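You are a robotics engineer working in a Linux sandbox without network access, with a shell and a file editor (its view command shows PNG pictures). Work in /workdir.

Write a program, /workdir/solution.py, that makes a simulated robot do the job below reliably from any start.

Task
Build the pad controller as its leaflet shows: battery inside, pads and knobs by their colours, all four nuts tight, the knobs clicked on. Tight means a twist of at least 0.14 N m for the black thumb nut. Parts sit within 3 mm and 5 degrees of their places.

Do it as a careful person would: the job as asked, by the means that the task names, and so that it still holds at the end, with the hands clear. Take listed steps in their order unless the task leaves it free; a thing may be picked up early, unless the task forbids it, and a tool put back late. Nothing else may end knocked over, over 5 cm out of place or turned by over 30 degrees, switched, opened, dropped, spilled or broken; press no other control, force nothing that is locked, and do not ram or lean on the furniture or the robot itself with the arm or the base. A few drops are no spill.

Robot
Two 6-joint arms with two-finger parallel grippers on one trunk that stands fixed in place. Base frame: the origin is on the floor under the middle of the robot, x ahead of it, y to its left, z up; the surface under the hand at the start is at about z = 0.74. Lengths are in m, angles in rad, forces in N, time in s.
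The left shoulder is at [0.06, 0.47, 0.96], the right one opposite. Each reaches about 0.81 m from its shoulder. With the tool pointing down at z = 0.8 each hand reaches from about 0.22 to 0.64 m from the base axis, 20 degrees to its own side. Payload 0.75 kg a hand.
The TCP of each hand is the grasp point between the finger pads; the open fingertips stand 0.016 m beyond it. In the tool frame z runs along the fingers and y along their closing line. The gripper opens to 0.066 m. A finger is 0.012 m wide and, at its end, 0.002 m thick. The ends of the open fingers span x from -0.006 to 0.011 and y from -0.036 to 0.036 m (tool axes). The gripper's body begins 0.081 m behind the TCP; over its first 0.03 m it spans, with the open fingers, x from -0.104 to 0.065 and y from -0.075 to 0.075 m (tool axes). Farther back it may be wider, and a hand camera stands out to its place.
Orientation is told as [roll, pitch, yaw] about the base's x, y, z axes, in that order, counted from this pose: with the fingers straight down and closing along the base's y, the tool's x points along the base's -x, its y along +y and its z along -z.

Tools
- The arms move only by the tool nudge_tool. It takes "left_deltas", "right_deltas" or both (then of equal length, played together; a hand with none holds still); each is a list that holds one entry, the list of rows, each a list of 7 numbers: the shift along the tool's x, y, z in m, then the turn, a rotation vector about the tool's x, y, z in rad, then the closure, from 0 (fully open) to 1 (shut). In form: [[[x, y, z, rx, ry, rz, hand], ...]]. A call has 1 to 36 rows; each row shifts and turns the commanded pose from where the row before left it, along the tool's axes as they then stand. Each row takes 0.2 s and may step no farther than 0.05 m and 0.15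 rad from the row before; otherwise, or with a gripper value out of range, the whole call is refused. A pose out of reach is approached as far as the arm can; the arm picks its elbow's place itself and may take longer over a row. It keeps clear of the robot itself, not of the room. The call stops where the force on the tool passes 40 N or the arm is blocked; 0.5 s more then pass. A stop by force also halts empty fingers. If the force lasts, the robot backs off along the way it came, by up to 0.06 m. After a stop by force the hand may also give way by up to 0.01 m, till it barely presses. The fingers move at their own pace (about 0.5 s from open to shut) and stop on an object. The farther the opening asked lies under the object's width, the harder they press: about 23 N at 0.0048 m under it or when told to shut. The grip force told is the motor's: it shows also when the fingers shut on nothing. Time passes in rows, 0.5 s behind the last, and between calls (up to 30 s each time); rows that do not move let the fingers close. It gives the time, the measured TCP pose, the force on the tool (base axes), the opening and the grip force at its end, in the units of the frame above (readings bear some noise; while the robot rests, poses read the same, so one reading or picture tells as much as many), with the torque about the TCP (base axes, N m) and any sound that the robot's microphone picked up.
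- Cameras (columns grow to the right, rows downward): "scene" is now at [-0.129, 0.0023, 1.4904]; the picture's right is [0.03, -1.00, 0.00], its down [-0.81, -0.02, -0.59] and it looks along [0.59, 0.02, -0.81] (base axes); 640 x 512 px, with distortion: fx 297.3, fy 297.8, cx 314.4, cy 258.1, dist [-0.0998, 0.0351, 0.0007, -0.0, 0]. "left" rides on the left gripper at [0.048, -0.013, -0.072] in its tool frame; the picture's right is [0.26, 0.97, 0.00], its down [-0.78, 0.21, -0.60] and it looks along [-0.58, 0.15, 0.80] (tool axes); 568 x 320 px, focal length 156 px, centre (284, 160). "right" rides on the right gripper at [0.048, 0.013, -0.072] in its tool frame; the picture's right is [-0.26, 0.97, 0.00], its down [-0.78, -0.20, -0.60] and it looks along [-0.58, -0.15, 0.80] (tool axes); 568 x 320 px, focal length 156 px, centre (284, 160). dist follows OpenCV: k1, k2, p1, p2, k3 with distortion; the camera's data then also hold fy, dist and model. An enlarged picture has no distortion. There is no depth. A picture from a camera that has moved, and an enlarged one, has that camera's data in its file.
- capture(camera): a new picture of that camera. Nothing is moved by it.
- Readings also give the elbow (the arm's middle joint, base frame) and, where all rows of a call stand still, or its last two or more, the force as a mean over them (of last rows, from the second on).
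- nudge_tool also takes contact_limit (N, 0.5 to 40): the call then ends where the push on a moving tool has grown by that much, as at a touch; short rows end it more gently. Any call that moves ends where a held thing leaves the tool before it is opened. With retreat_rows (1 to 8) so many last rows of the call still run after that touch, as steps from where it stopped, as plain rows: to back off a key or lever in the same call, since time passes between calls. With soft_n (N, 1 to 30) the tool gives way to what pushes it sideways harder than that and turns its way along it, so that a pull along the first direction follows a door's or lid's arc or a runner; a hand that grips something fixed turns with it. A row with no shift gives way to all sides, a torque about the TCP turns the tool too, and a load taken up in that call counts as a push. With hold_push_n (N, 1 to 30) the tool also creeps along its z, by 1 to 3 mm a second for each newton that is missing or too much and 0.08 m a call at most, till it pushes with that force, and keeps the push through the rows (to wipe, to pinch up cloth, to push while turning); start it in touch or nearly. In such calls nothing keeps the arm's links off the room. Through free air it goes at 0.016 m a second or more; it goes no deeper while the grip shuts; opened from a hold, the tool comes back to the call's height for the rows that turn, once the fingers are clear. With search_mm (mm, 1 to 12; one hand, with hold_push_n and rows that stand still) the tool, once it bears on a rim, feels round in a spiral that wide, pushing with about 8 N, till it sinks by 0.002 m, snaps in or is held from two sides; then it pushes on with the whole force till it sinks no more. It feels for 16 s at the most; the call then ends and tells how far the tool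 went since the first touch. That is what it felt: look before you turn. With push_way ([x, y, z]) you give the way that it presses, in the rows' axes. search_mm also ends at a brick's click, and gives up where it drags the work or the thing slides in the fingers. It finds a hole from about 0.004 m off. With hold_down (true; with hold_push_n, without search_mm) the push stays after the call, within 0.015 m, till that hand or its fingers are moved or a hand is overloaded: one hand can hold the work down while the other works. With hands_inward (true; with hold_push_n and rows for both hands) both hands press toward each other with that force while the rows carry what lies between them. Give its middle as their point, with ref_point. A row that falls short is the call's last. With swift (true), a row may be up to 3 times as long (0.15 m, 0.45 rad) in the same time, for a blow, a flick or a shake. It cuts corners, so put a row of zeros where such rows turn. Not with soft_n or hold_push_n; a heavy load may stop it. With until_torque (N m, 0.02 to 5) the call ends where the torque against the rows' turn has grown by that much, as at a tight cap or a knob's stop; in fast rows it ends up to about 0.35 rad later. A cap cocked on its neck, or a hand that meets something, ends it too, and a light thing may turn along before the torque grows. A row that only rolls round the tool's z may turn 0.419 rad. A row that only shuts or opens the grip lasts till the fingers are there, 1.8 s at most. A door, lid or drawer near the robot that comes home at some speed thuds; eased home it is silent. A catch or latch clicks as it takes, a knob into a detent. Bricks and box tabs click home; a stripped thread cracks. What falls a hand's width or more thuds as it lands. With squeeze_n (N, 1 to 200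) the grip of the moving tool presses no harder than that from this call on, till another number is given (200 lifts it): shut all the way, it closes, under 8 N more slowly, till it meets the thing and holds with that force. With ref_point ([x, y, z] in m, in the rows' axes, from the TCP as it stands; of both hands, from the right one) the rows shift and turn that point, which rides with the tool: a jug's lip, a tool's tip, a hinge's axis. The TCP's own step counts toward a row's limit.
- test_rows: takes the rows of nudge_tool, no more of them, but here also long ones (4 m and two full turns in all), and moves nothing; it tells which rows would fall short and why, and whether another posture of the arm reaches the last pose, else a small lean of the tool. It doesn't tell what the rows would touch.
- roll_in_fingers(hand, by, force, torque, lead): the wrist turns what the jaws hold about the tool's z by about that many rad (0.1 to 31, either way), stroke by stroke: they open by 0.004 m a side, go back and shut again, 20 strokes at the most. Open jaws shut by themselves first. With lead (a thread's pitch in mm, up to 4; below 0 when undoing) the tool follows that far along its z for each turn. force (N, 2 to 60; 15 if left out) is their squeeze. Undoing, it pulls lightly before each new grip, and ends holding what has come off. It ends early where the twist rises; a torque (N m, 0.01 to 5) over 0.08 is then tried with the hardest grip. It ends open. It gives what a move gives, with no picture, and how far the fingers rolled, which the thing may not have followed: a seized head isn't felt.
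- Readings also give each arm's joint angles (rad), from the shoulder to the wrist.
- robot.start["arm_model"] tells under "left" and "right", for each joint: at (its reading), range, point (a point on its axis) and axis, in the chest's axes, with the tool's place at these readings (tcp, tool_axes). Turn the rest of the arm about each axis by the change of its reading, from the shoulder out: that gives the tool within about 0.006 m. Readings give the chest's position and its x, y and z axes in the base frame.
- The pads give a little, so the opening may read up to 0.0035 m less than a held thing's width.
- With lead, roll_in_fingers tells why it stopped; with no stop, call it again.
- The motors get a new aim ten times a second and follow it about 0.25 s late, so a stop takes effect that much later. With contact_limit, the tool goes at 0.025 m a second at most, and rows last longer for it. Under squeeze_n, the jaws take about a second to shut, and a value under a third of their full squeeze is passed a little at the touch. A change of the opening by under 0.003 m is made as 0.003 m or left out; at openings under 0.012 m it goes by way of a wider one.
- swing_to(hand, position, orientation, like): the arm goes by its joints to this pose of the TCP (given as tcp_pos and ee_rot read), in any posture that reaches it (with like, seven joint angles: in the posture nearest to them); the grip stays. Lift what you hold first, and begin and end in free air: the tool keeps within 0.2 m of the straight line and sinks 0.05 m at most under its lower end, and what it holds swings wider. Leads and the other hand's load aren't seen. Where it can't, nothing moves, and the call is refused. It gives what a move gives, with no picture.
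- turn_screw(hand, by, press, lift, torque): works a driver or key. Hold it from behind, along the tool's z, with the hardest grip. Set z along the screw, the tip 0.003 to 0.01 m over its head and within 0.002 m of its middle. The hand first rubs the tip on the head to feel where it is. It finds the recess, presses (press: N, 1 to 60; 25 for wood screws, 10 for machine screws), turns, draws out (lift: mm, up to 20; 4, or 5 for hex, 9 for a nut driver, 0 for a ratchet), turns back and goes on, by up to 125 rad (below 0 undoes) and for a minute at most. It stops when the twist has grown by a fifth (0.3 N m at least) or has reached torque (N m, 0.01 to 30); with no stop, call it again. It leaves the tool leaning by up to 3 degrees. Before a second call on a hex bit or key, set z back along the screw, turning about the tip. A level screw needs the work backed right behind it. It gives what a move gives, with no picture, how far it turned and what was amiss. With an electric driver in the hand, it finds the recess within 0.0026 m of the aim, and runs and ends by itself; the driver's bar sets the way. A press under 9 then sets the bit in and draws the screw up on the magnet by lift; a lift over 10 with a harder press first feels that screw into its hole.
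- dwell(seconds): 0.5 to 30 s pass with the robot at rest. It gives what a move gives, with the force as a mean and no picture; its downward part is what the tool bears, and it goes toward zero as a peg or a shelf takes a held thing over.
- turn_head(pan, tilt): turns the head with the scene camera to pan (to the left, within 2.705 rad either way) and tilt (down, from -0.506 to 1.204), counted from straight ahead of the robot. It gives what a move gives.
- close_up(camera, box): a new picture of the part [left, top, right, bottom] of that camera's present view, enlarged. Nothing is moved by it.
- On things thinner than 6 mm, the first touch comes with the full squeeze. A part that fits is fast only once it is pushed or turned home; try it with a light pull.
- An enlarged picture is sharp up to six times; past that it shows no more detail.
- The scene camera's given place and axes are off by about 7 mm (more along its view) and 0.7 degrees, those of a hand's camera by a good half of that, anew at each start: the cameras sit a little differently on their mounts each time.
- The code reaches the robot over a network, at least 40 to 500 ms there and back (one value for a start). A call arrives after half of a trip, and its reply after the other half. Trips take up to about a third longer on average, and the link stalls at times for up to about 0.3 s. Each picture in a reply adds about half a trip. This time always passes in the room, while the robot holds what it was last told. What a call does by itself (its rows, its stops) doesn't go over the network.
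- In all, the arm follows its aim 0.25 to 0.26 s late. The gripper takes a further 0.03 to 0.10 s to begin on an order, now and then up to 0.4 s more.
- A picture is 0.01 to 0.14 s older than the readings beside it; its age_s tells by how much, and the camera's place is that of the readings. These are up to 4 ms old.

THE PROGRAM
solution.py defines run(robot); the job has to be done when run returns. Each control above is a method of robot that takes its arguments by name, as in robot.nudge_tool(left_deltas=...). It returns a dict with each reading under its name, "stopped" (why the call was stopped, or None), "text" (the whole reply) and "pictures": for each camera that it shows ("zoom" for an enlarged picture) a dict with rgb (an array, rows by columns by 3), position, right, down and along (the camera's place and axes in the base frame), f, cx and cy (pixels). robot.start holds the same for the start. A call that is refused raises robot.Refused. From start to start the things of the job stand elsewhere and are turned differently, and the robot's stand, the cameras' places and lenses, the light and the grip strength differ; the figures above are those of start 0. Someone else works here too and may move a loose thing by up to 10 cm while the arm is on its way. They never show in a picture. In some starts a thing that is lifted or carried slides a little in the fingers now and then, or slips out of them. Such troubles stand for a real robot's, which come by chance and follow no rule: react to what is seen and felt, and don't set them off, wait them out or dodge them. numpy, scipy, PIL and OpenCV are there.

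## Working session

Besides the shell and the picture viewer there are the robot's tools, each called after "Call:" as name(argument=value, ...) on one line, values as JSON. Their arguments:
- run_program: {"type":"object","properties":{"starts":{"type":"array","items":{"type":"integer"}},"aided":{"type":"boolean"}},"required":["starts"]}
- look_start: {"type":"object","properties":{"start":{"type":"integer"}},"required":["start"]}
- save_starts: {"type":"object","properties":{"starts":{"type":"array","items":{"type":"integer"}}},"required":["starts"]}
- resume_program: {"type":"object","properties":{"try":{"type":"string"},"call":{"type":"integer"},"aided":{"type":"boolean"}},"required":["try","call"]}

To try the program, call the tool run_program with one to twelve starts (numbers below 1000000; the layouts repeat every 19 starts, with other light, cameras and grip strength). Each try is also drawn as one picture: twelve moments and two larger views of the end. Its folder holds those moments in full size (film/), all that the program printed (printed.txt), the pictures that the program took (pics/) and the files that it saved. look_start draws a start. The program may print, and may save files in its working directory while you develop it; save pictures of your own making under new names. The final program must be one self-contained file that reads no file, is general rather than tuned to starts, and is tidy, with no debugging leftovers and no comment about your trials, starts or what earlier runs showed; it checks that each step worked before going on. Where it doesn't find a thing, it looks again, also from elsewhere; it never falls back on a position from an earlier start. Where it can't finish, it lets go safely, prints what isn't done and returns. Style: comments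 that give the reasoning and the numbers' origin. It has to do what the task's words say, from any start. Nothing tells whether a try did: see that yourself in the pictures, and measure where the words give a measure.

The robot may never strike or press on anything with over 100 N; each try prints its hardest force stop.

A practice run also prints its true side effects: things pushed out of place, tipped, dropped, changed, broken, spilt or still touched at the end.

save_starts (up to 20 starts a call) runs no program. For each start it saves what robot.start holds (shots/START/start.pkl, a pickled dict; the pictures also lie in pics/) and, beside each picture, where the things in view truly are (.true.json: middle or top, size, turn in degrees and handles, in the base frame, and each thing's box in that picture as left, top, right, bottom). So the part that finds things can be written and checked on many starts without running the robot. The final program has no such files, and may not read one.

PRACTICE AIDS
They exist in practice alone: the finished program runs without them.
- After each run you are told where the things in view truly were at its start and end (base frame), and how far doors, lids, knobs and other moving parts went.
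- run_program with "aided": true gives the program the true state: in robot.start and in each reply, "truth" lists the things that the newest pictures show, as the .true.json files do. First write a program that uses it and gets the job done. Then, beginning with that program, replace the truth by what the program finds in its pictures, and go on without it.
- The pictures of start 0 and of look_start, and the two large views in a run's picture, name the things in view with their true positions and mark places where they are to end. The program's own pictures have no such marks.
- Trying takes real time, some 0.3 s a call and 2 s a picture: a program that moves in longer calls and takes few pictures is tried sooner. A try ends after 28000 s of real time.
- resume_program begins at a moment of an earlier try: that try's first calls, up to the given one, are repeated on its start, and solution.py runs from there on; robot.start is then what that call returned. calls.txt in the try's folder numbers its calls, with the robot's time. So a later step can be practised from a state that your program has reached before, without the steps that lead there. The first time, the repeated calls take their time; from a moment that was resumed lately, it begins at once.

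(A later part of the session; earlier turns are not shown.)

```bash
cd /workdir; ls; ls dev dev/src; wc -l dev/*.py dev/src/*.py
```

```text
dev
pics
runs
shots
solution.py
start0
dev:
__pycache__
build.py
kin.py
mont.py
pm.py
rec.py
sol.py
src
tools.py

dev/src:
10_geometry.py
20_shapes.py
40_fit.py
    4 dev/build.py
   34 dev/kin.py
   11 dev/mont.py
   81 dev/pm.py
   22 dev/rec.py
  398 dev/sol.py
   60 dev/tools.py
  117 dev/src/10_geometry.py
  107 dev/src/20_shapes.py
  174 dev/src/40_fit.py
 1008 total
```

```bash
cd /workdir; cat dev/src/10_geometry.py dev/src/20_shapes.py dev/src/40_fit.py
```

```text
import itertools

import cv2
import numpy as np

MM = 1e-3
DEG = np.pi / 180
UP = np.array([0.0, 0.0, 1.0])
TABLE = 0.74  # height of the bench, from the task


# ---------------------------------------------------------------------------------------------
# Poses. A pose is a 4 x 4 matrix; a twist is (shift, rotation vector) in the pose's own axes.
# ---------------------------------------------------------------------------------------------

def pose(rotation=None, at=(0, 0, 0)):
    result = np.eye(4)
    if rotation is not None:
        result[:3, :3] = rotation
    result[:3, 3] = at
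    return result


def rot(vector):
    return cv2.Rodrigues(np.array(vector, float))[0]


def rot_x(a):
    c, s = np.cos(a), np.sin(a)
    return np.array([[1, 0, 0], [0, c, -s], [0, s, c]])


def rot_y(a):
    c, s = np.cos(a), np.sin(a)
    return np.array([[c, 0, s], [0, 1, 0], [-s, 0, c]])


def rot_z(a):
    c, s = np.cos(a), np.sin(a)
    return np.array([[c, -s, 0], [s, c, 0], [0, 0, 1]])


def rotvec(r):
    axis = np.array([r[2, 1] - r[1, 2], r[0, 2] - r[2, 0], r[1, 0] - r[0, 1]]) / 2
    sine, cosine = norm(axis), (np.trace(r) - 1) / 2
    if sine < 1e-6:
        return axis if cosine > 0 else cv2.Rodrigues(np.array(r))[0].ravel()
    return axis * np.arctan2(sine, cosine) / sine


def inverse(p):
    return pose(p[:3, :3].T, -p[:3, :3].T @ p[:3, 3])


def moved(p, twist):
    return p @ pose(rot(twist[3:6]), twist[:3])


def twist_between(a, b):
    step = inverse(a) @ b
    return np.concatenate([step[:3, 3], rotvec(step[:3, :3])])


def adjoint(p):
    """Carries a twist from the axes of p to the axes that p is given in."""
    result = np.zeros((6, 6))
    result[:3, :3] = result[3:, 3:] = p[:3, :3]
    result[:3, 3:] = cross(p[:3, 3], p[:3, :3].T).T
    return result


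def apply(p, points):
    return np.asarray(points) @ p[:3, :3].T + p[:3, 3]


def raised(p, height):
    return pose(at=(0, 0, height)) @ p


def upright(x, y, z, yaw=0.0):
    return pose(rot_z(yaw), (x, y, z))


def yaw_of(p):
    return np.arctan2(p[1, 0] - p[0, 1], p[0, 0] + p[1, 1])


def tilt_of(p):
    return np.arccos(np.clip(p[2, 2], -1, 1))


def wrap(angle, period=2 * np.pi):
    return (angle + period / 2) % period - period / 2


def norm(v):
    v = np.asarray(v)
    return np.sqrt((v * v).sum(-1))


def unit(v):
    return v / (norm(v)[..., None] + 1e-12)


def dot(a, b):
    return np.einsum('...i,...i->...', a, b)


def cross(a, b):
    i, j = [1, 2, 0], [2, 0, 1]
    return a[..., i] * b[..., j] - a[..., j] * b[..., i]


def spread(shift, turn):
    """Covariance of a twist from its standard deviations in mm and degrees."""
    return np.diag(np.concatenate([np.broadcast_to(shift, 3) * MM,
                                   np.broadcast_to(turn, 3) * DEG]) ** 2)


# ---------------------------------------------------------------------------------------------
# Shapes: convex solids that hide things, and sample points on the edges that a camera can see.
# ---------------------------------------------------------------------------------------------

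# Typical pixel values in the scene camera. Only hue and the sign of a contrast are relied on.
COLOURS = dict(red=(165, 40, 40), yellow=(195, 155, 20), green=(40, 125, 55), blue=(35, 75, 165),
               navy=(45, 50, 130), gold=(175, 135, 50), orange=(190, 90, 35), purple=(95, 50, 140),
               resist=(35, 90, 50), white=(190, 192, 195), black=(24, 25, 28), grey=(80, 84, 90),
               steel=(85, 86, 88))
TONE_AXES = np.array([[1 / 3, 1 / 3, 1 / 3], [0.707, -0.707, 0], [0.408, 0.408, -0.816]], np.float32)
SHARP, SMOOTH, PRINTED = 0, 1, 2  # a smooth edge (a cylinder's side) shows only as a silhouette


def tone(rgb):
    """Log brightness and two log colour ratios: exposure and shade change only the first."""
    return np.log(np.asarray(rgb, np.float32) + 10) @ TONE_AXES.T


def rectangle(width, depth, x=0.0, y=0.0):
    return np.array([[-1, -1], [1, -1], [1, 1], [-1, 1]]) * [width / 2, depth / 2] + [x, y]


def circle(diameter, x=0.0, y=0.0):
    angles = np.linspace(0, 2 * np.pi, 48 if diameter > 10 else 24, endpoint=False)
    return np.stack([np.cos(angles), np.sin(angles)], 1) * diameter / 2 + [x, y]


def level(outline, z):
    return np.column_stack([outline, np.full(len(outline), float(z))])


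class Shape:
    """Built in mm from anticlockwise outlines; kept in m."""

    def __init__(self, spacing):
        self.spacing = spacing
        self.edges = np.zeros((0, 21))
        self.planes = np.zeros((0, 10, 4))
        self.balls = np.zeros((0, 4))

    def edge(self, a, b, face, other_face, colour, kind=SHARP, beyond='grey', rounding=0.0, crease=0.5):
        """`crease` is the weight the edge has while both of its faces are in view."""
        count = max(1, int(round(norm(b - a) / self.spacing)))
        points = a + (np.arange(count)[:, None] + 0.5) / count * (b - a)
        rest = np.concatenate([unit(b - a), face, other_face, tone(COLOURS[colour]),
                               tone(COLOURS[beyond]), [kind, rounding * MM, crease]])
        self.edges = np.vstack([self.edges, np.hstack([points * MM, np.tile(rest, (count, 1))])])

    def prism(self, outline, z0, z1, colour=None, top=None, rounding=0.0, show='top side foot', **style):
        """A prism, or with `top` a frustum. Without a colour it only hides what lies behind it."""
        low, high = level(outline, z0), level(outline if top is None else top, z1)
        sides = unit(cross(np.roll(low, -1, 0) - low, high - low))
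        few = np.arange(8) * len(low) // 8
        planes = np.vstack([np.column_stack([sides, dot(sides, low) * MM])[few],
                            [0, 0, 1, z1 * MM], [0, 0, -1, -z0 * MM]])
        corners = np.vstack([low, high]) * MM
        middle = corners.mean(0)
        self.planes = np.concatenate([self.planes, planes[None]])
        self.balls = np.vstack([self.balls, [*middle, norm(corners - middle).max()]])
        if colour is None:
            return self
        # A rounded solid is a smaller sharp one, grown again when it is projected.
        before = np.roll(sides, 1, 0)
        inset = rounding * (sides + before) / (1 + dot(sides, before))[:, None]
        low, high = low - inset + rounding * UP, high - inset - rounding * UP
        style['rounding'] = rounding
        for i in range(len(low)):
            j = (i + 1) % len(low)
            if 'top' in show:
                self.edge(high[i], high[j], UP, sides[i], colour, **style)
            if 'foot' in show:
                self.edge(low[i], low[j], -UP, sides[i], colour, **style)
            if 'side' in show:
                self.edge(low[i], high[i], before[i], sides[i], colour,
                          SMOOTH if len(low) > 8 else SHARP, **style)
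        return self

    def brink(self, outline, z, face, colour, hole=False, **style):
        """The edge where a level face ends at an upright wall, without any solid."""
        ring = level(outline[::-1] if hole else outline, z)
        for a, b in zip(ring, np.roll(ring, -1, 0)):
            self.edge(a, b, face, unit(cross(b - a, UP)), colour, **style)
        return self

    def printed(self, ring, face, colour, ground):
        for a, b in zip(ring, np.roll(ring, -1, 0)):
            self.edge(a, b, face, unit(cross(b - a, face)), colour, PRINTED, ground)
        return self

    def hides(self, points, eye, margin=0.0):
        """Which points (in the shape's axes) the solids, grown by `margin`, hide from the eye."""
        rays = eye - points
        way = unit(rays)
        to_ball = eye - self.balls[:, :3]
        miss = dot(to_ball, to_ball) - (way @ to_ball.T) ** 2
        i, j = np.nonzero(miss < (self.balls[:, 3] + 2 * abs(margin)) ** 2)
        normals = self.planes[j, :, :3]
        room = self.planes[j, :, 3] + margin - dot(normals, points[i, None])
        rate = dot(normals, rays[i, None]) + 1e-15
        when = room / rate
        enter = np.where(rate < 0, when, 0).max(1, initial=0)
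        leave = np.where(rate > 0, when, 1).min(1, initial=1)
        hidden = np.zeros(len(points), bool)
        hidden[i[enter < leave]] = True
        return hidden


# ---------------------------------------------------------------------------------------------
# Finding a shape's pose in a picture by laying its edges on the picture's edges.
# ---------------------------------------------------------------------------------------------

class View:
    """An enlarged picture, which is a plain pinhole picture."""

    def __init__(self, picture):
        self.rgb = np.asarray(picture['rgb'], np.float32)
        self.f = picture['f']
        self.centre = np.array([picture['cx'], picture['cy']]) - 0.5  # to pixel indices
        self.size = np.array(self.rgb.shape[1::-1])

    def project(self, points):
        return self.f * points[..., :2] / np.maximum(points[..., 2:], 1e-3) + self.centre

    def rays(self, pixels):
        flat = (np.asarray(pixels, float) - self.centre) / self.f
        return np.concatenate([flat, np.ones_like(flat[..., :1])], -1)

    def contains(self, pixels, border=3):
        return ((pixels > border) & (pixels < self.size - 1 - border)).all(-1)

    def sample(self, pixels, image=None):
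        return cv2.remap(self.rgb if image is None else image, pixels.astype(np.float32), None,
                         cv2.INTER_LINEAR, borderMode=cv2.BORDER_REPLICATE)


class Outline:
    """The edge samples of a shape that a view should show, at most `most` of them.

    Poses are in the camera's axes; `covers` lists (shape, pose, margin) of things in the way.
    """

    def __init__(self, view, shape, at, covers=(), most=400):
        eye = inverse(at)[:3, 3]
        e = shape.edges
        sight = unit(eye - e[:, :3])
        front, other = dot(e[:, 6:9], sight), dot(e[:, 9:12], sight)
        printed = e[:, 18] == PRINTED
        rim = np.where(printed, front > 0.15, (front > 0) != (other > 0))
        fold = (e[:, 18] == SHARP) & (front > 0.1) & (other > 0.1) & (e[:, 20] > 0)
        keep = (rim | fold) & view.contains(view.project(apply(at, e[:, :3])))
        e, sight, rim, printed, front = e[keep], sight[keep], rim[keep], printed[keep], front[keep]
        bulge = unit(e[:, 9:12] + e[:, 6:9] * ~printed[:, None])
        outward = unit(cross(e[:, 3:6], sight))
        outward *= np.sign(dot(outward, np.where(rim[:, None], bulge, e[:, 9:12] - e[:, 6:9])))[:, None]
        # The light comes from above: a level face is brighter than a wall, the more so on black plastic.
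        step = (e[:, 12:15] - e[:, 15:18]) * rim[:, None]
        step[:, 0] += (e[:, 8] > 0.9) * (front > 0) * ~printed * np.where(rim & (e[:, 12] > 3.7), 0.1, 0.6)
        step[:, 0] *= 0.6
        points = e[:, :3] + e[:, 19:20] * np.where(rim[:, None], outward, bulge)
        # An edge seen nearly end-on has no direction in the picture.
        seen = ~shape.hides(points, eye, -0.25 * MM) & (np.abs(dot(e[:, 3:6], sight)) < 0.97)
        for cover, cover_at, margin in covers:
            to_cover = inverse(cover_at)
            seen[seen] = ~cover.hides(apply(to_cover @ at, points[seen]), to_cover[:3, 3], margin)
        pick = np.flatnonzero(seen)
        self.length = len(pick) * shape.spacing * MM
        if len(pick) > most:
            pick = pick[np.linspace(0, len(pick) - 1, most).astype(int)]
        e, rim, points, outward, step = e[pick], rim[pick], points[pick], outward[pick], step[pick]
        self.count = len(pick)
        spots = apply(at, points)
        self.pixels = view.project(spots)
        self.normals = unit((outward @ at[:3, :3].T)[:, :2])
        slope = (at[None, :2, :3] - (spots[:, :2] / spots[:, 2:])[:, :, None] * at[2, :3])
        slope *= (view.f / spots[:, 2])[:, None, None]
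        self.flow = np.concatenate([slope, cross(points[:, None], slope)], 2)  # pixels per twist
        self.scale = view.f / np.median(spots[:, 2]) if self.count else 1.0  # pixels per metre
        self.weights = np.where(rim, 1.0, e[:, 20])
        self.signed = norm(step) > 0.3
        self.step = unit(step).astype(np.float32)
        self.tinted = (norm(e[:, 13:15]) > 0.3) & (e[:, 18] != PRINTED)
        self.hue = unit(e[:, 13:15]).astype(np.float32)

    def rate(self, inside, outside, which=slice(None)):
        """0 to 1: how well two tones pass for the two sides of each edge sample."""
        step = (inside - outside) * np.float32([0.6, 1, 1])
        size = dot(step, step)
        agree = np.clip(1.5 * dot(step, self.step[which]) / np.sqrt(size + 1e-6), 0, 1)
        # 0.05 in tone is about twice the grain of the cameras.
        score = size / (size + 0.05 ** 2) * np.where(self.signed[which], 0.25 + 0.75 * agree, 0.8)
        tint = inside[..., 1:]
        hued = np.clip(5 * (dot(tint, self.hue[which]) / np.sqrt(dot(tint, tint) + 0.02) - 0.65), 0.1, 1)
        return score * np.where(self.tinted[which], hued, 1)

    def rate_shifts(self, view, twists, step):
        """The mean rating after each of many small twists, judged at a grain of `step` pixels."""
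        shifts = (twists @ self.flow.reshape(-1, 6).T).reshape(len(twists), -1, 2).astype(np.float32)
        shrink = max(1.0, step / 2)
        small = cv2.resize(view.rgb, None, fx=1 / shrink, fy=1 / shrink, interpolation=cv2.INTER_AREA)
        tones = tone(cv2.GaussianBlur(small, (0, 0), 0.6))
        sides = [view.sample((self.pixels + side * step * self.normals + 0.5) / shrink - 0.5 + shifts / shrink,
                             tones) for side in (-0.7, 0.7)]
        contrast = norm(sides[0] - sides[1])
        return (self.rate(*sides) * contrast / (contrast + 0.25)) @ self.weights / self.weights.sum()

    def candidates(self, view, reach):
        """The picture's edges within `reach` pixels across each sample: (sample, offset, rating)."""
        steps = np.arange(-reach - 2, reach + 3)
        line = self.pixels[:, None] + steps[None, :, None] * self.normals[:, None]
        along = self.normals[:, None, ::-1] * [1, -1]
        profile = sum(view.sample(line + k * along) for k in (-1.5, 0, 1.5)) / 3
        rise = norm(profile[:, 2:] - profile[:, :-2])
        before, here, after = rise[:, :-2], rise[:, 1:-1], rise[:, 2:]
        i, k = np.nonzero((here >= before) & (here > after) & (here > 2.5))
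        before, here, after = before[i, k], here[i, k], after[i, k]
        offsets = steps[k + 2] + 0.5 * (before - after) / (before - 2 * here + after)
        return i, offsets, self.rate(tone(profile[i, k]), tone(profile[i, k + 4]), i)


class Fit:
    """A pose with the information (inverse covariance) that the picture gave about it."""

    def __init__(self, at, information=np.zeros((6, 6)), support=0.0, length=0.0):
        self.at = at
        self.information = information
        self.support = support  # the share of the expected edges that were found
        self.length = length  # how much edge was in view


def search(view, shape, at, covariance, covers, budget):
    """Try a grid of poses over 2.5 standard deviations; give the best and the grid's step in pixels."""
    outline = Outline(view, shape, at, covers, 110)
    if outline.count < 8:
        return at, 0.0
    root = np.linalg.cholesky(covariance + 1e-14 * np.eye(6))
    flow = outline.flow.reshape(-1, 6) @ root
    variances, axes = np.linalg.eigh(flow.T @ flow / outline.count)
    pixels = np.sqrt(np.maximum(variances, 1e-9))
    step = 2.0
    while np.prod(2 * np.round(2.5 * pixels / step) + 1) > 2 * budget:
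        step *= 1.12
    ranges = [np.arange(-n, n + 1) * step / p for n, p in zip(np.round(2.5 * pixels / step), pixels)]
    grid = np.stack(np.meshgrid(*ranges), -1).reshape(-1, 6)
    grid = grid[np.argsort(norm(grid))[:budget]]
    if len(grid) == 1:
        return at, step
    twists = grid @ axes.T @ root.T
    scores = outline.rate_shifts(view, twists, step) * (1 - 0.012 * dot(grid, grid))
    return moved(at, twists[np.argmax(scores)]), step


def fit(view, shape, guess, covariance, covers=(), budget=1500):
    """The shape's pose in the camera's axes, near a guess that has the given covariance."""
    at, step = search(view, shape, guess, covariance, covers, budget)
    prior = np.linalg.inv(covariance + 1e-14 * np.eye(6))
    width = max(step, 2.0)
    for attempt in range(7):
        outline = Outline(view, shape, at, covers)
        if outline.count < 8:
            return Fit(guess)
        i, offsets, ratings = outline.candidates(view, int(1.5 * width + 2))
        slope = np.einsum('ni,nij->nj', outline.normals, outline.flow)[i]
        pull = prior @ twist_between(at, guess)
        twist = np.zeros(6)
        # Each sample shares its vote among the edges near it, within a narrowing window.
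        for sigma in np.geomspace(width, max(0.6, width / 3), 5):
            miss = offsets - slope @ twist
            votes = ratings ** 2 * np.exp(-0.5 * (miss / sigma) ** 2)
            shares = votes / (np.bincount(i, votes, outline.count)[i] + 0.15) * outline.weights[i]
            information = slope.T @ (slope * shares[:, None]) / sigma ** 2
            twist = np.linalg.solve(information + prior, slope.T @ (shares * offsets) / sigma ** 2 + pull)
        at = moved(at, twist)
        if width < 2 and np.abs(slope @ twist).max(initial=0) < 0.5:
            break
        width = max(1.2, width / 2)
    found = np.zeros(outline.count)
    close = np.abs(offsets - slope @ twist) < max(1.2, 0.3 * MM * outline.scale)
    np.maximum.at(found, i[close], np.minimum(1, 1.5 * ratings[close]))
    return Fit(at, information, found @ outline.weights / outline.weights.sum(), outline.length)
```

```bash
cd /workdir; cat dev/pm.py dev/kin.py dev/rec.py dev/tools.py dev/build.py
```

```text
# parametric models for measuring
from sol import *
D=dict(bt=2.,sw=18.,swh=3.,swt=13.,swz=6.,gold=29.6,pot=12.,poth=5.,sh=6.,sht=3.6,shz=19.,shc=1.5,bh=7.4,bw=190.,bd=134.,
 pt=2.,win=29.,ph=7.4,kh=8.4,pw=200.,pd=144.,
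 wall=3.,wh=35.,fl=3.,post=14.,posth=25.,stud=6.,stz=51.,stc=1.5,stt=3.6,st0=36.,bayl=50.,bayw=28.,bayh=12.,bayt=3.,baygap=24.,bayx=0.,bayy=0.,strw=120.,str0=14.,str1=20.,gx0=-24.,gx1=-12.,gw=24.,cw=200.,cd=144.,
 pad=26.,padh=15.,padr=1.5,batl=48.,batw=26.,bath=17.,batr=2.,batg=-13.,bat0=-22.,nut=21.,nuth=15.,nutf=4.,nutfd=14.,nuthole=6.6,nutr=.3,kn=15.,knh=17.,knt=14.,kns=9.,knr=.5)
PADS=[(x,y) for y in (2,-42) for x in (-54,-18,18,54)]; POTS=[(x,45) for x in (-58,-29,0,29,58)]; STUDS=[(x,y) for x in(-86,86) for y in (-58,58)]
class N:
    def __init__(s,d): s.__dict__.update(d)
def hole(s,o,z0,z1,c,**k): s.brink(o,z1,UP,c,True,**k); s.brink(o,z0,-UP,c,True,**k)
Shape.hole=hole
def board(d):
    d=N(d); s=Shape(2.5); t=d.bt
    s.prism(rectangle(d.bw,d.bd),0,t,'resist',crease=0.2)
    for x,y in STUDS: s.hole(circle(d.bh,x,y),0,t,'resist')
    for x,y in PADS:
        s.printed(level(rectangle(d.gold,d.gold,x,y),t),UP,'white','resist')
        s.prism(rectangle(d.sw,d.sw,x,y),t,t+d.swh,'white',crease=0,beyond='gold')
        s.prism(rectangle(d.sw,d.sw,x,y),t+d.swh,t+d.swz,'white',top=rectangle(d.swt,d.swt,x,y),show='top',crease=.3,beyond='gold')
    for x,y in POTS:
        s.prism(rectangle(d.pot,d.pot,x,y),t,t+d.poth,'steel',show='top',beyond='resist')
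        s.prism(circle(d.sh,x,y),t+d.poth,t+d.shz-d.shc,'steel',show='side top',crease=0)
        s.prism(circle(d.sh,x,y),t+d.shz-d.shc,t+d.shz,'steel',top=circle(d.sht,x,y),show='top',crease=0)
    return s
def plate(d):
    d=N(d); s=Shape(2.5); t=d.pt
    s.prism(rectangle(d.pw,d.pd),0,t,'white'); s.planes=s.planes[:0]; s.balls=s.balls[:0]
    for x,y in STUDS: s.hole(circle(d.ph,x,y),0,t,'white')
    for x,y in POTS: s.hole(circle(d.kh,x,y),0,t,'white')
    for x,y in PADS: s.hole(rectangle(d.win,d.win,x,y),0,t,'white')
    return s
def case(d):
    d=N(d); s=Shape(2.5)
    s.prism(rectangle(d.cw,d.cd),0,d.wh,'black',crease=.8,rounding=d.cr); s.brink(rectangle(d.cw-2*d.wall,d.cd-2*d.wall),d.wh-d.cr*.3,UP,'black',True,beyond='black',crease=1); s.planes=s.planes[:0]; s.balls=s.balls[:0]
    w=d.wall
    for k in(-1,1):
        s.prism(rectangle(d.cw,w,0,k*(d.cd-w)/2),0,d.wh); s.prism(rectangle(w,d.cd,k*(d.cw-w)/2,0),0,d.wh)
    s.spacing=1.2
    for x,y in STUDS:
        s.prism(circle(d.post,x,y),0,d.posth,'black',show='top',beyond='black')
        s.prism(circle(d.stud,x,y),d.st0,d.stz-d.stc,'white',show='side top foot',crease=0)
        s.prism(circle(d.stud,x,y),d.stz-d.stc,d.stz,'white',top=circle(d.stt,x,y),show='top',crease=0)
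    for k in (-1,1):
        s.prism(rectangle(d.bayt,d.bayw+2*d.bayt,d.bayx+k*(d.bayl+d.bayt)/2,d.bayy),d.fl,d.bayh,'grey',show='top',crease=1,beyond='black')
        l=(d.bayl-d.baygap)/2
        for m in (-1,1): s.prism(rectangle(l,d.bayt,d.bayx+k*(d.baygap+l)/2,d.bayy+m*(d.bayw+d.bayt)/2),d.fl,d.bayh,'grey',show='top',crease=1,beyond='black')
    s.printed(level(rectangle(d.gx1-d.gx0,d.gw,(d.gx0+d.gx1)/2,d.bayy),d.fl),UP,'gold','black')
    r=rectangle(d.strw,d.str1-d.str0,0,(d.str0+d.str1)/2)
    s.printed(np.column_stack([r[:,0],np.full(4,-72.1),r[:,1]]),np.array([0,-1.,0]),'orange','black')
    return s
def pad(d,c='red'):
    d=N(d); return Shape(1.).prism(rectangle(d.pad,d.pad),0,d.padh,c,rounding=d.padr,crease=.2)
def battery(d):
    d=N(d); s=Shape(1.2)
    s.prism(rectangle(d.batl/2-d.batg,d.batw,(d.batl/2+d.batg)/2),0,d.bath,'navy',rounding=d.batr,crease=.2)
    s.prism(rectangle(d.batg-d.bat0,d.batw,(d.bat0+d.batg)/2),0,d.bath,'gold',rounding=d.batr,crease=.2)
    return s
def nut(d):
    d=N(d); s=Shape(1.)
    s.prism(circle(d.nut),d.nutf,d.nuth,'black',rounding=d.nutr,crease=.8).prism(circle(d.nutfd),0,d.nutf,'black',show='foot side')
    s.printed(level(circle(d.nuthole),d.nuth),UP,'black','grey'); return s
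def knob(d,c='orange'):
    d=N(d); s=Shape(1.)
    return s.prism(circle(d.kn),0,d.kns,c,rounding=d.knr,crease=.2).prism(circle(d.knt),d.kns-1,d.knh,c,rounding=d.knr,show='top side')
D.update(fx0=-6.,fx1=6.,fy1=2.,fbx0=-6.,fbx1=20.,fby1=18.,fy0=0.,fby0=0.,fz=16.)
def fingers(d,gap):
    d=N(d); s=Shape(.8)
    for k in(-1,1):
        def r(x0,x1,y0,y1): return rectangle(x1-x0,y1-y0,(x0+x1)/2,k*(gap/2+(y0+y1)/2))
        s.prism(r(d.fbx0,d.fbx1,d.fby0,d.fby1),-24,d.fz,'black',top=r(d.fx0,d.fx1,d.fy0,d.fy1),show='top side',crease=0)
    return s
D.update(fx0=-3.95,fy0=-.08,fy1=1.66,fbx0=-18.49,fbx1=13.85,fby0=3.91,fby1=19.54)
def fingercover(gap):
    s=Shape(1)
    for k in(-1,1):
        def r(x0,x1,y0,y1): return rectangle(x1-x0,y1-y0,(x0+x1)/2,k*(gap/2+(y0+y1)/2))
        s.prism(r(-31,21,6,36),-59,16,top=r(-4,6,0,1.7))
    return s

D.update(cr=.5,wh=32.,gx1=-11.2,gx0=-23.,gw=24.3,bayl=50.4,bayw=28.1,bayt=3.05,bayh=12.,poth=6.,sw=17.5,swh=2.5,swt=13.2,gold=29.7,st0=35.)
D.update(bt=1.6,ph=7.1,kh=8.05,sw=17.4,swh=2.5,swt=13.2,swz=5.8,gold=29.8,pot=12.3,poth=6.,sh=5.6,shz=19.6,bh=7.,wh=33.4,fl=3.9,stud=5.6,st0=33.8,bayl=50.5,bayw=28.4,bayh=12.7,bayt=3.,baygap=24.,str0=13.5,str1=19.4,gx1=-11.2,gx0=-23.,gw=24.2,wall=2.8,post=13.8,posth=24.6,stz=48.3)
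import numpy as np
from scipy.spatial.transform import Rotation as Rot
R0=np.diag([-1.,1,-1])
def Rz(a): c,s=np.cos(a),np.sin(a); return np.array([[c,-s,0],[s,c,0],[0,0,1.]])
def Ry(a): c,s=np.cos(a),np.sin(a); return np.array([[c,0,s],[0,1.,0],[-s,0,c]])
def Rx(a): c,s=np.cos(a),np.sin(a); return np.array([[1.,0,0],[0,c,-s],[0,s,c]])
def pose(R=np.eye(3),p=(0,0,0)):
    T=np.eye(4); T[:3,:3]=R; T[:3,3]=p; return T
def inv(T): return pose(T[:3,:3].T,-T[:3,:3].T@T[:3,3])
def rpy(p,o): return pose(Rot.from_euler('xyz',o).as_matrix()@R0,p)
def reading(r,h): return rpy(r[h+'_tcp_pos'],r[h+'_ee_rot'])
def joints(r,h): return np.array(r[h+'_joint angles'])[[0,1,3,4,5,6]]
L1,L2,L3,B=0.30585,0.3,0.1998,0.19595
def sh(h): return np.array([0.06,0.47 if h=='left' else -0.47,0.96])
def fk(q,h):
    s=-1 if h=='left' else 1
    A=Rz(s*q[0]); F=A@Ry(q[1]+q[2]); R=F@Rz(s*q[3])@Ry(q[4])@Rz(s*q[5])
    return pose(R,sh(h)+L1*(A@Ry(q[1]+B))[:,2]+L2*F[:,2]+L3*R[:,2])
def ik(T,h):
    s=-1 if h=='left' else 1
    w=T[:3,3]-L3*T[:3,2]-sh(h); d=np.linalg.norm(w)
    a=np.arctan2(w[1],w[0]); e=np.arccos((d*d-L1*L1-L2*L2)/(2*L1*L2))
    u=np.arctan2(np.hypot(*w[:2]),w[2])-np.arctan2(L2*np.sin(e),L1+L2*np.cos(e))
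    M=(Rz(a)@Ry(u+e)).T@T[:3,:3]
    return np.array([s*a,u-B,e+B,s*np.arctan2(M[1,2],M[0,2]),np.arccos(M[2,2]),s*np.arctan2(M[2,1],-M[2,0])])
def step(row): return pose(Rot.from_rotvec(row[3:6]).as_matrix(),row[:3])
def row(A,Bm,g):
    D=inv(A)@Bm; return [*map(float,D[:3,3]),*map(float,Rot.from_matrix(D[:3,:3]).as_rotvec()),float(g)]
def jac(q,h):
    T=fk(q,h); J=np.zeros((6,6))
    for j in range(6):
        d=np.zeros(6); d[j]=1e-6; U=fk(q+d,h)
        J[:3,j]=(U[:3,3]-T[:3,3])/1e-6; J[3:,j]=Rot.from_matrix(U[:3,:3]@T[:3,:3].T).as_rotvec()/1e-6
    return J
import pickle, time
class Rec:
    """Dev proxy: logs all calls and replies (without pixels)."""
    def __init__(s, robot):
        s._r=robot; s.start=robot.start; s.Refused=robot.Refused; s.n=0
        s._f=open('log.pkl','wb'); s._dump('start',{},robot.start,0)
    def _dump(s,name,kw,r,dt):
        q={k:v for k,v in r.items() if k!='pictures'}
        q['pictures']={c:{k:v for k,v in p.items() if k!='rgb'} for c,p in r.get('pictures',{}).items()}
        pickle.dump((s.n,name,kw,q,dt),s._f); s._f.flush()
    def __getattr__(s,name):
        f=getattr(s._r,name)
        def g(**kw):
            t=time.time(); s.n+=1; r=f(**kw); s._dump(name,kw,r,time.time()-t); return r
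        return g
def load(d):
    out=[]
    with open(d+'/log.pkl','rb') as f:
        while True:
            try: out.append(pickle.load(f))
            except Exception: break
    return out
import sys,glob,json,os
os.environ['OPENBLAS_NUM_THREADS']='1'
sys.path.insert(0,'/workdir/dev')
from sol import *
from rec import load
np.set_printoptions(precision=2,suppress=True,linewidth=200)
def campose(p): 
    U,_,V=np.linalg.svd(np.array([p['right'],p['down'],p['along']]).T); return pose(U@V,p['position'])
def pics(d):
    """list of (call no, name, kw, reply, picture dict with file)"""
    L=load(d); fs=sorted([f for f in glob.glob(d+'/pics/*.png') if not os.path.basename(f).startswith('000')],key=lambda f:int(os.path.basename(f).split('_')[0]))
    out=[]; last=L[0][3]
    for n,name,kw,r,dt in L[1:]:
        if 'left_joint angles' in r: last=r
        if name in('capture','close_up'):
            p=dict(list(r['pictures'].values())[0]); p['file']=fs[len(out)]; out.append((n,name,kw,{**last,**r},p))
    return out
def view(p): return View({**p,'rgb':cv2.imread(p['file'])[...,::-1]})
def draw(v,items,S=2,im=None,col=(0,0,255)):
    if im is None: im=cv2.resize(np.uint8((v.rgb[...,::-1]/255)**.7*255),None,fx=S,fy=S,interpolation=cv2.INTER_CUBIC)
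    for sh,at,cov in items:
        o=Outline(v,sh,at,cov,2000)
        for p in o.pixels: cv2.circle(im,tuple(int(x) for x in np.round(((p+.5)*S-.5)*16)),12,col,-1,cv2.LINE_AA,4)
    return im
def sheet(ims,cols,f='/tmp/a.png',w=None):
    if w: ims=[cv2.resize(i,(w,int(i.shape[0]*w/i.shape[1])),interpolation=cv2.INTER_AREA) for i in ims]
    h=max(i.shape[0] for i in ims); w=max(i.shape[1] for i in ims)
    W=np.zeros((h*((len(ims)+cols-1)//cols),w*cols,3),'u1')
    for k,i in enumerate(ims): W[h*(k//cols):h*(k//cols)+i.shape[0],w*(k%cols):w*(k%cols)+i.shape[1]]=i
    cv2.imwrite(f,W)
def tool(r,h):
    a=r[h+'_ee_rot']; return pose(rot_z(a[2])@rot_y(a[1])@rot_x(a[0])@np.diag([-1.,1,-1]),r[h+'_tcp_pos'])
U6=np.r_[[MM]*3,[DEG]*3]
def bundle(groups,names,D,widths=(4,3,2,1.5,1,1,.8),pri=2.0):
    """groups: list of dict(at, guess, cov, views=[(view, builder(D), covers)]); refines D[names] and at."""
    for w in widths:
        H=np.eye(len(names))/pri**2; g=np.zeros(len(names)); back=[]; cache={}
        for G in groups:
            A=[];B=[];r=[];W=[]
            for v,b,cov in G['views']:
                if b not in cache: cache[b]=[b(D)]+[b({**D,n:D[n]+1e-3}) for n in names]
                S=cache[b]; o=Outline(v,S[0],G['at'],cov,1500)
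                if o.count<8: continue
                J=[]
                for s in S[1:]:
                    o2=Outline(v,s,G['at'],cov,1500)
                    j=dot(o2.pixels-o.pixels,o.normals)/1e-3 if o2.count==o.count else np.zeros(o.count)
                    J.append(np.where(abs(j)<100,j,0))
                i,off,rat=o.candidates(v,int(2*w+2))
                vo=rat**2*np.exp(-.5*(off/w)**2); sh=vo/(np.bincount(i,vo,o.count)[i]+.15)*o.weights[i]
                A.append(np.einsum('ni,nij->nj',o.normals,o.flow)[i]);B.append(np.array(J).T[i]);r.append(off);W.append(sh/w**2)
            if not A: back.append(None); continue
            A,B,r,W=map(np.concatenate,(A,B,r,W)); P=np.linalg.inv(G['cov'])
            Haa=A.T@(A*W[:,None])+P; Hab=A.T@(B*W[:,None]); ga=A.T@(W*r)+P@twist_between(G['at'],G['guess'])
            H+=B.T@(B*W[:,None])-Hab.T@np.linalg.solve(Haa,Hab); g+=B.T@(W*r)-Hab.T@np.linalg.solve(Haa,ga); back.append((Haa,Hab,ga))
        d=np.linalg.solve(H,g)
        for n,x in zip(names,d): D[n]+=x
        for G,b in zip(groups,back):
            if b: G['at']=moved(G['at'],np.linalg.solve(b[0],b[2]-b[1]@d))
    print({n:(round(float(D[n]),2),round(float(s),2)) for n,s in zip(names,np.sqrt(np.diag(np.linalg.inv(H))))})
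import glob,sys
src=''.join(open(f).read() for f in sorted(glob.glob('/workdir/dev/src/*.py')))
open('/workdir/dev/sol.py','w').write(src)
if len(sys.argv)>1: open('/workdir/solution.py','w').write(src)
```

```bash
cd /workdir; ls runs | head -50; ls runs/006_start19 runs/006_start19/pics | head -70; cat solution.py | head -80; ls shots/0 shots/0/pics
```

```text
002_start1
003_start0
004_start0
005_start0
006_start19
006_start20
006_start21
006_start22
006_start23
006_start24
006_start26
006_start30
006_start32
006_start34
007_start0
008_start0
008_start19
runs/006_start19:
calls.txt
film
film.png
log.pkl
pics
printed.txt
solution.py

runs/006_start19/pics:
000_left.json
000_left.png
000_right.json
000_right.png
000_scene.json
000_scene.png
004_scene.json
004_scene.png
005_zoom.json
005_zoom.png
006_zoom.json
006_zoom.png
007_zoom.json
007_zoom.png
008_scene.json
008_scene.png
009_zoom.json
009_zoom.png
010_zoom.json
010_zoom.png
011_zoom.json
011_zoom.png
012_zoom.json
012_zoom.png
015_zoom.json
015_zoom.png
018_zoom.json
018_zoom.png
020_zoom.json
020_zoom.png
022_zoom.json
022_zoom.png
025_zoom.json
025_zoom.png
027_zoom.json
027_zoom.png
029_zoom.json
029_zoom.png
032_zoom.json
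032_zoom.png
034_zoom.json
034_zoom.png
036_zoom.json
036_zoom.png
038_zoom.json
038_zoom.png
041_zoom.json
041_zoom.png
043_zoom.json
043_zoom.png
046_zoom.json
046_zoom.png
049_zoom.json
049_zoom.png
051_zoom.json
051_zoom.png
056_zoom.json
056_zoom.png
058_zoom.json
058_zoom.png
import numpy as np, pickle, os, sys, time
sys.path.insert(0,'/workdir/dev')
from rec import Rec
from kin import *
def run(robot):
    robot=Rec(robot); C={}; log=[]
    rng=np.random.default_rng(0)
    def sw(h,p):
        r=robot.swing_to(hand=h,position=p,orientation=[0,0,0]); C[h]=rpy(p,[0,0,0]); log.append(('swing',dict(C),r)); return r
    def go(tag,Ts,n,g=0,**kw):
        for h,T in Ts.items():
            a,b=ik(C[h],h),ik(T,h); rows=[]
            for k in range(1,n+1):
                U=fk(a+(b-a)*k/n,h); rows.append(row(C[h],U,g)); C[h]=U
            kw[h+'_deltas']=[rows]
        r=robot.nudge_tool(**kw); log.append((tag,dict(C),r)); return r
    for x in (0.38,0.50,0.61):
        sw('left',[x,0.40,0.90]); sw('right',[x,-0.36,0.86])
        q0={h:ik(C[h],h) for h in C}; d=np.zeros(6)
        for i in range(24):
            if i%4==0: sg=-np.sign(d+rng.normal(0,1e-3,6)); d=d+sg*np.array([15,50,25,15,15,15])*1e-3
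            else: d=d+sg*rng.uniform(0.3,5,6)*1e-3
            go('free',{h:fk(q0[h]+d,h) for h in C},3 if i%8==0 else 1)
    for p in ([0.40,0.50],[0.365,0.06]):
        sw('left',p+[0.88]); r=go('down',{'left':rpy(p+[0.785],[0,0,0])},6,1)
        z=0.785
        for i in range(22):
            z-=0.005; r=go('press',{'left':rpy(p+[z],[0,0,0])},1,1)
            if r['left_contact_force'][2]>28 or r['stopped']: break
        go('up',{'left':rpy(p+[0.80],[0,0,0])},6,1)
        go('limit',{'left':rpy(p+[0.72],[0,0,0])},10,1,contact_limit=10)
        go('still',{'left':C['left']},1,1)
        go('up',{'left':pose(p=[0,0,.05])@C['left']},6,1)
        sw('left',p+[0.80]); go('down',{'left':rpy(p+[0.765],[0,0,0])},6,1)
        go('hold',{'left':C['left']},15,1,hold_push_n=20)
        go('still',{'left':C['left']},1,1)
        go('up',{'left':pose(p=[0,0,.08])@C['left']},6,1)
        sw('left',p+[0.90])
    pickle.dump(log,open('exp.pkl','wb'))
shots/0:
pics
start.pkl

shots/0/pics:
000_left.json
000_left.png
000_left.true.json
000_right.json
000_right.png
000_right.true.json
000_scene.json
000_scene.png
000_scene.true.json
```

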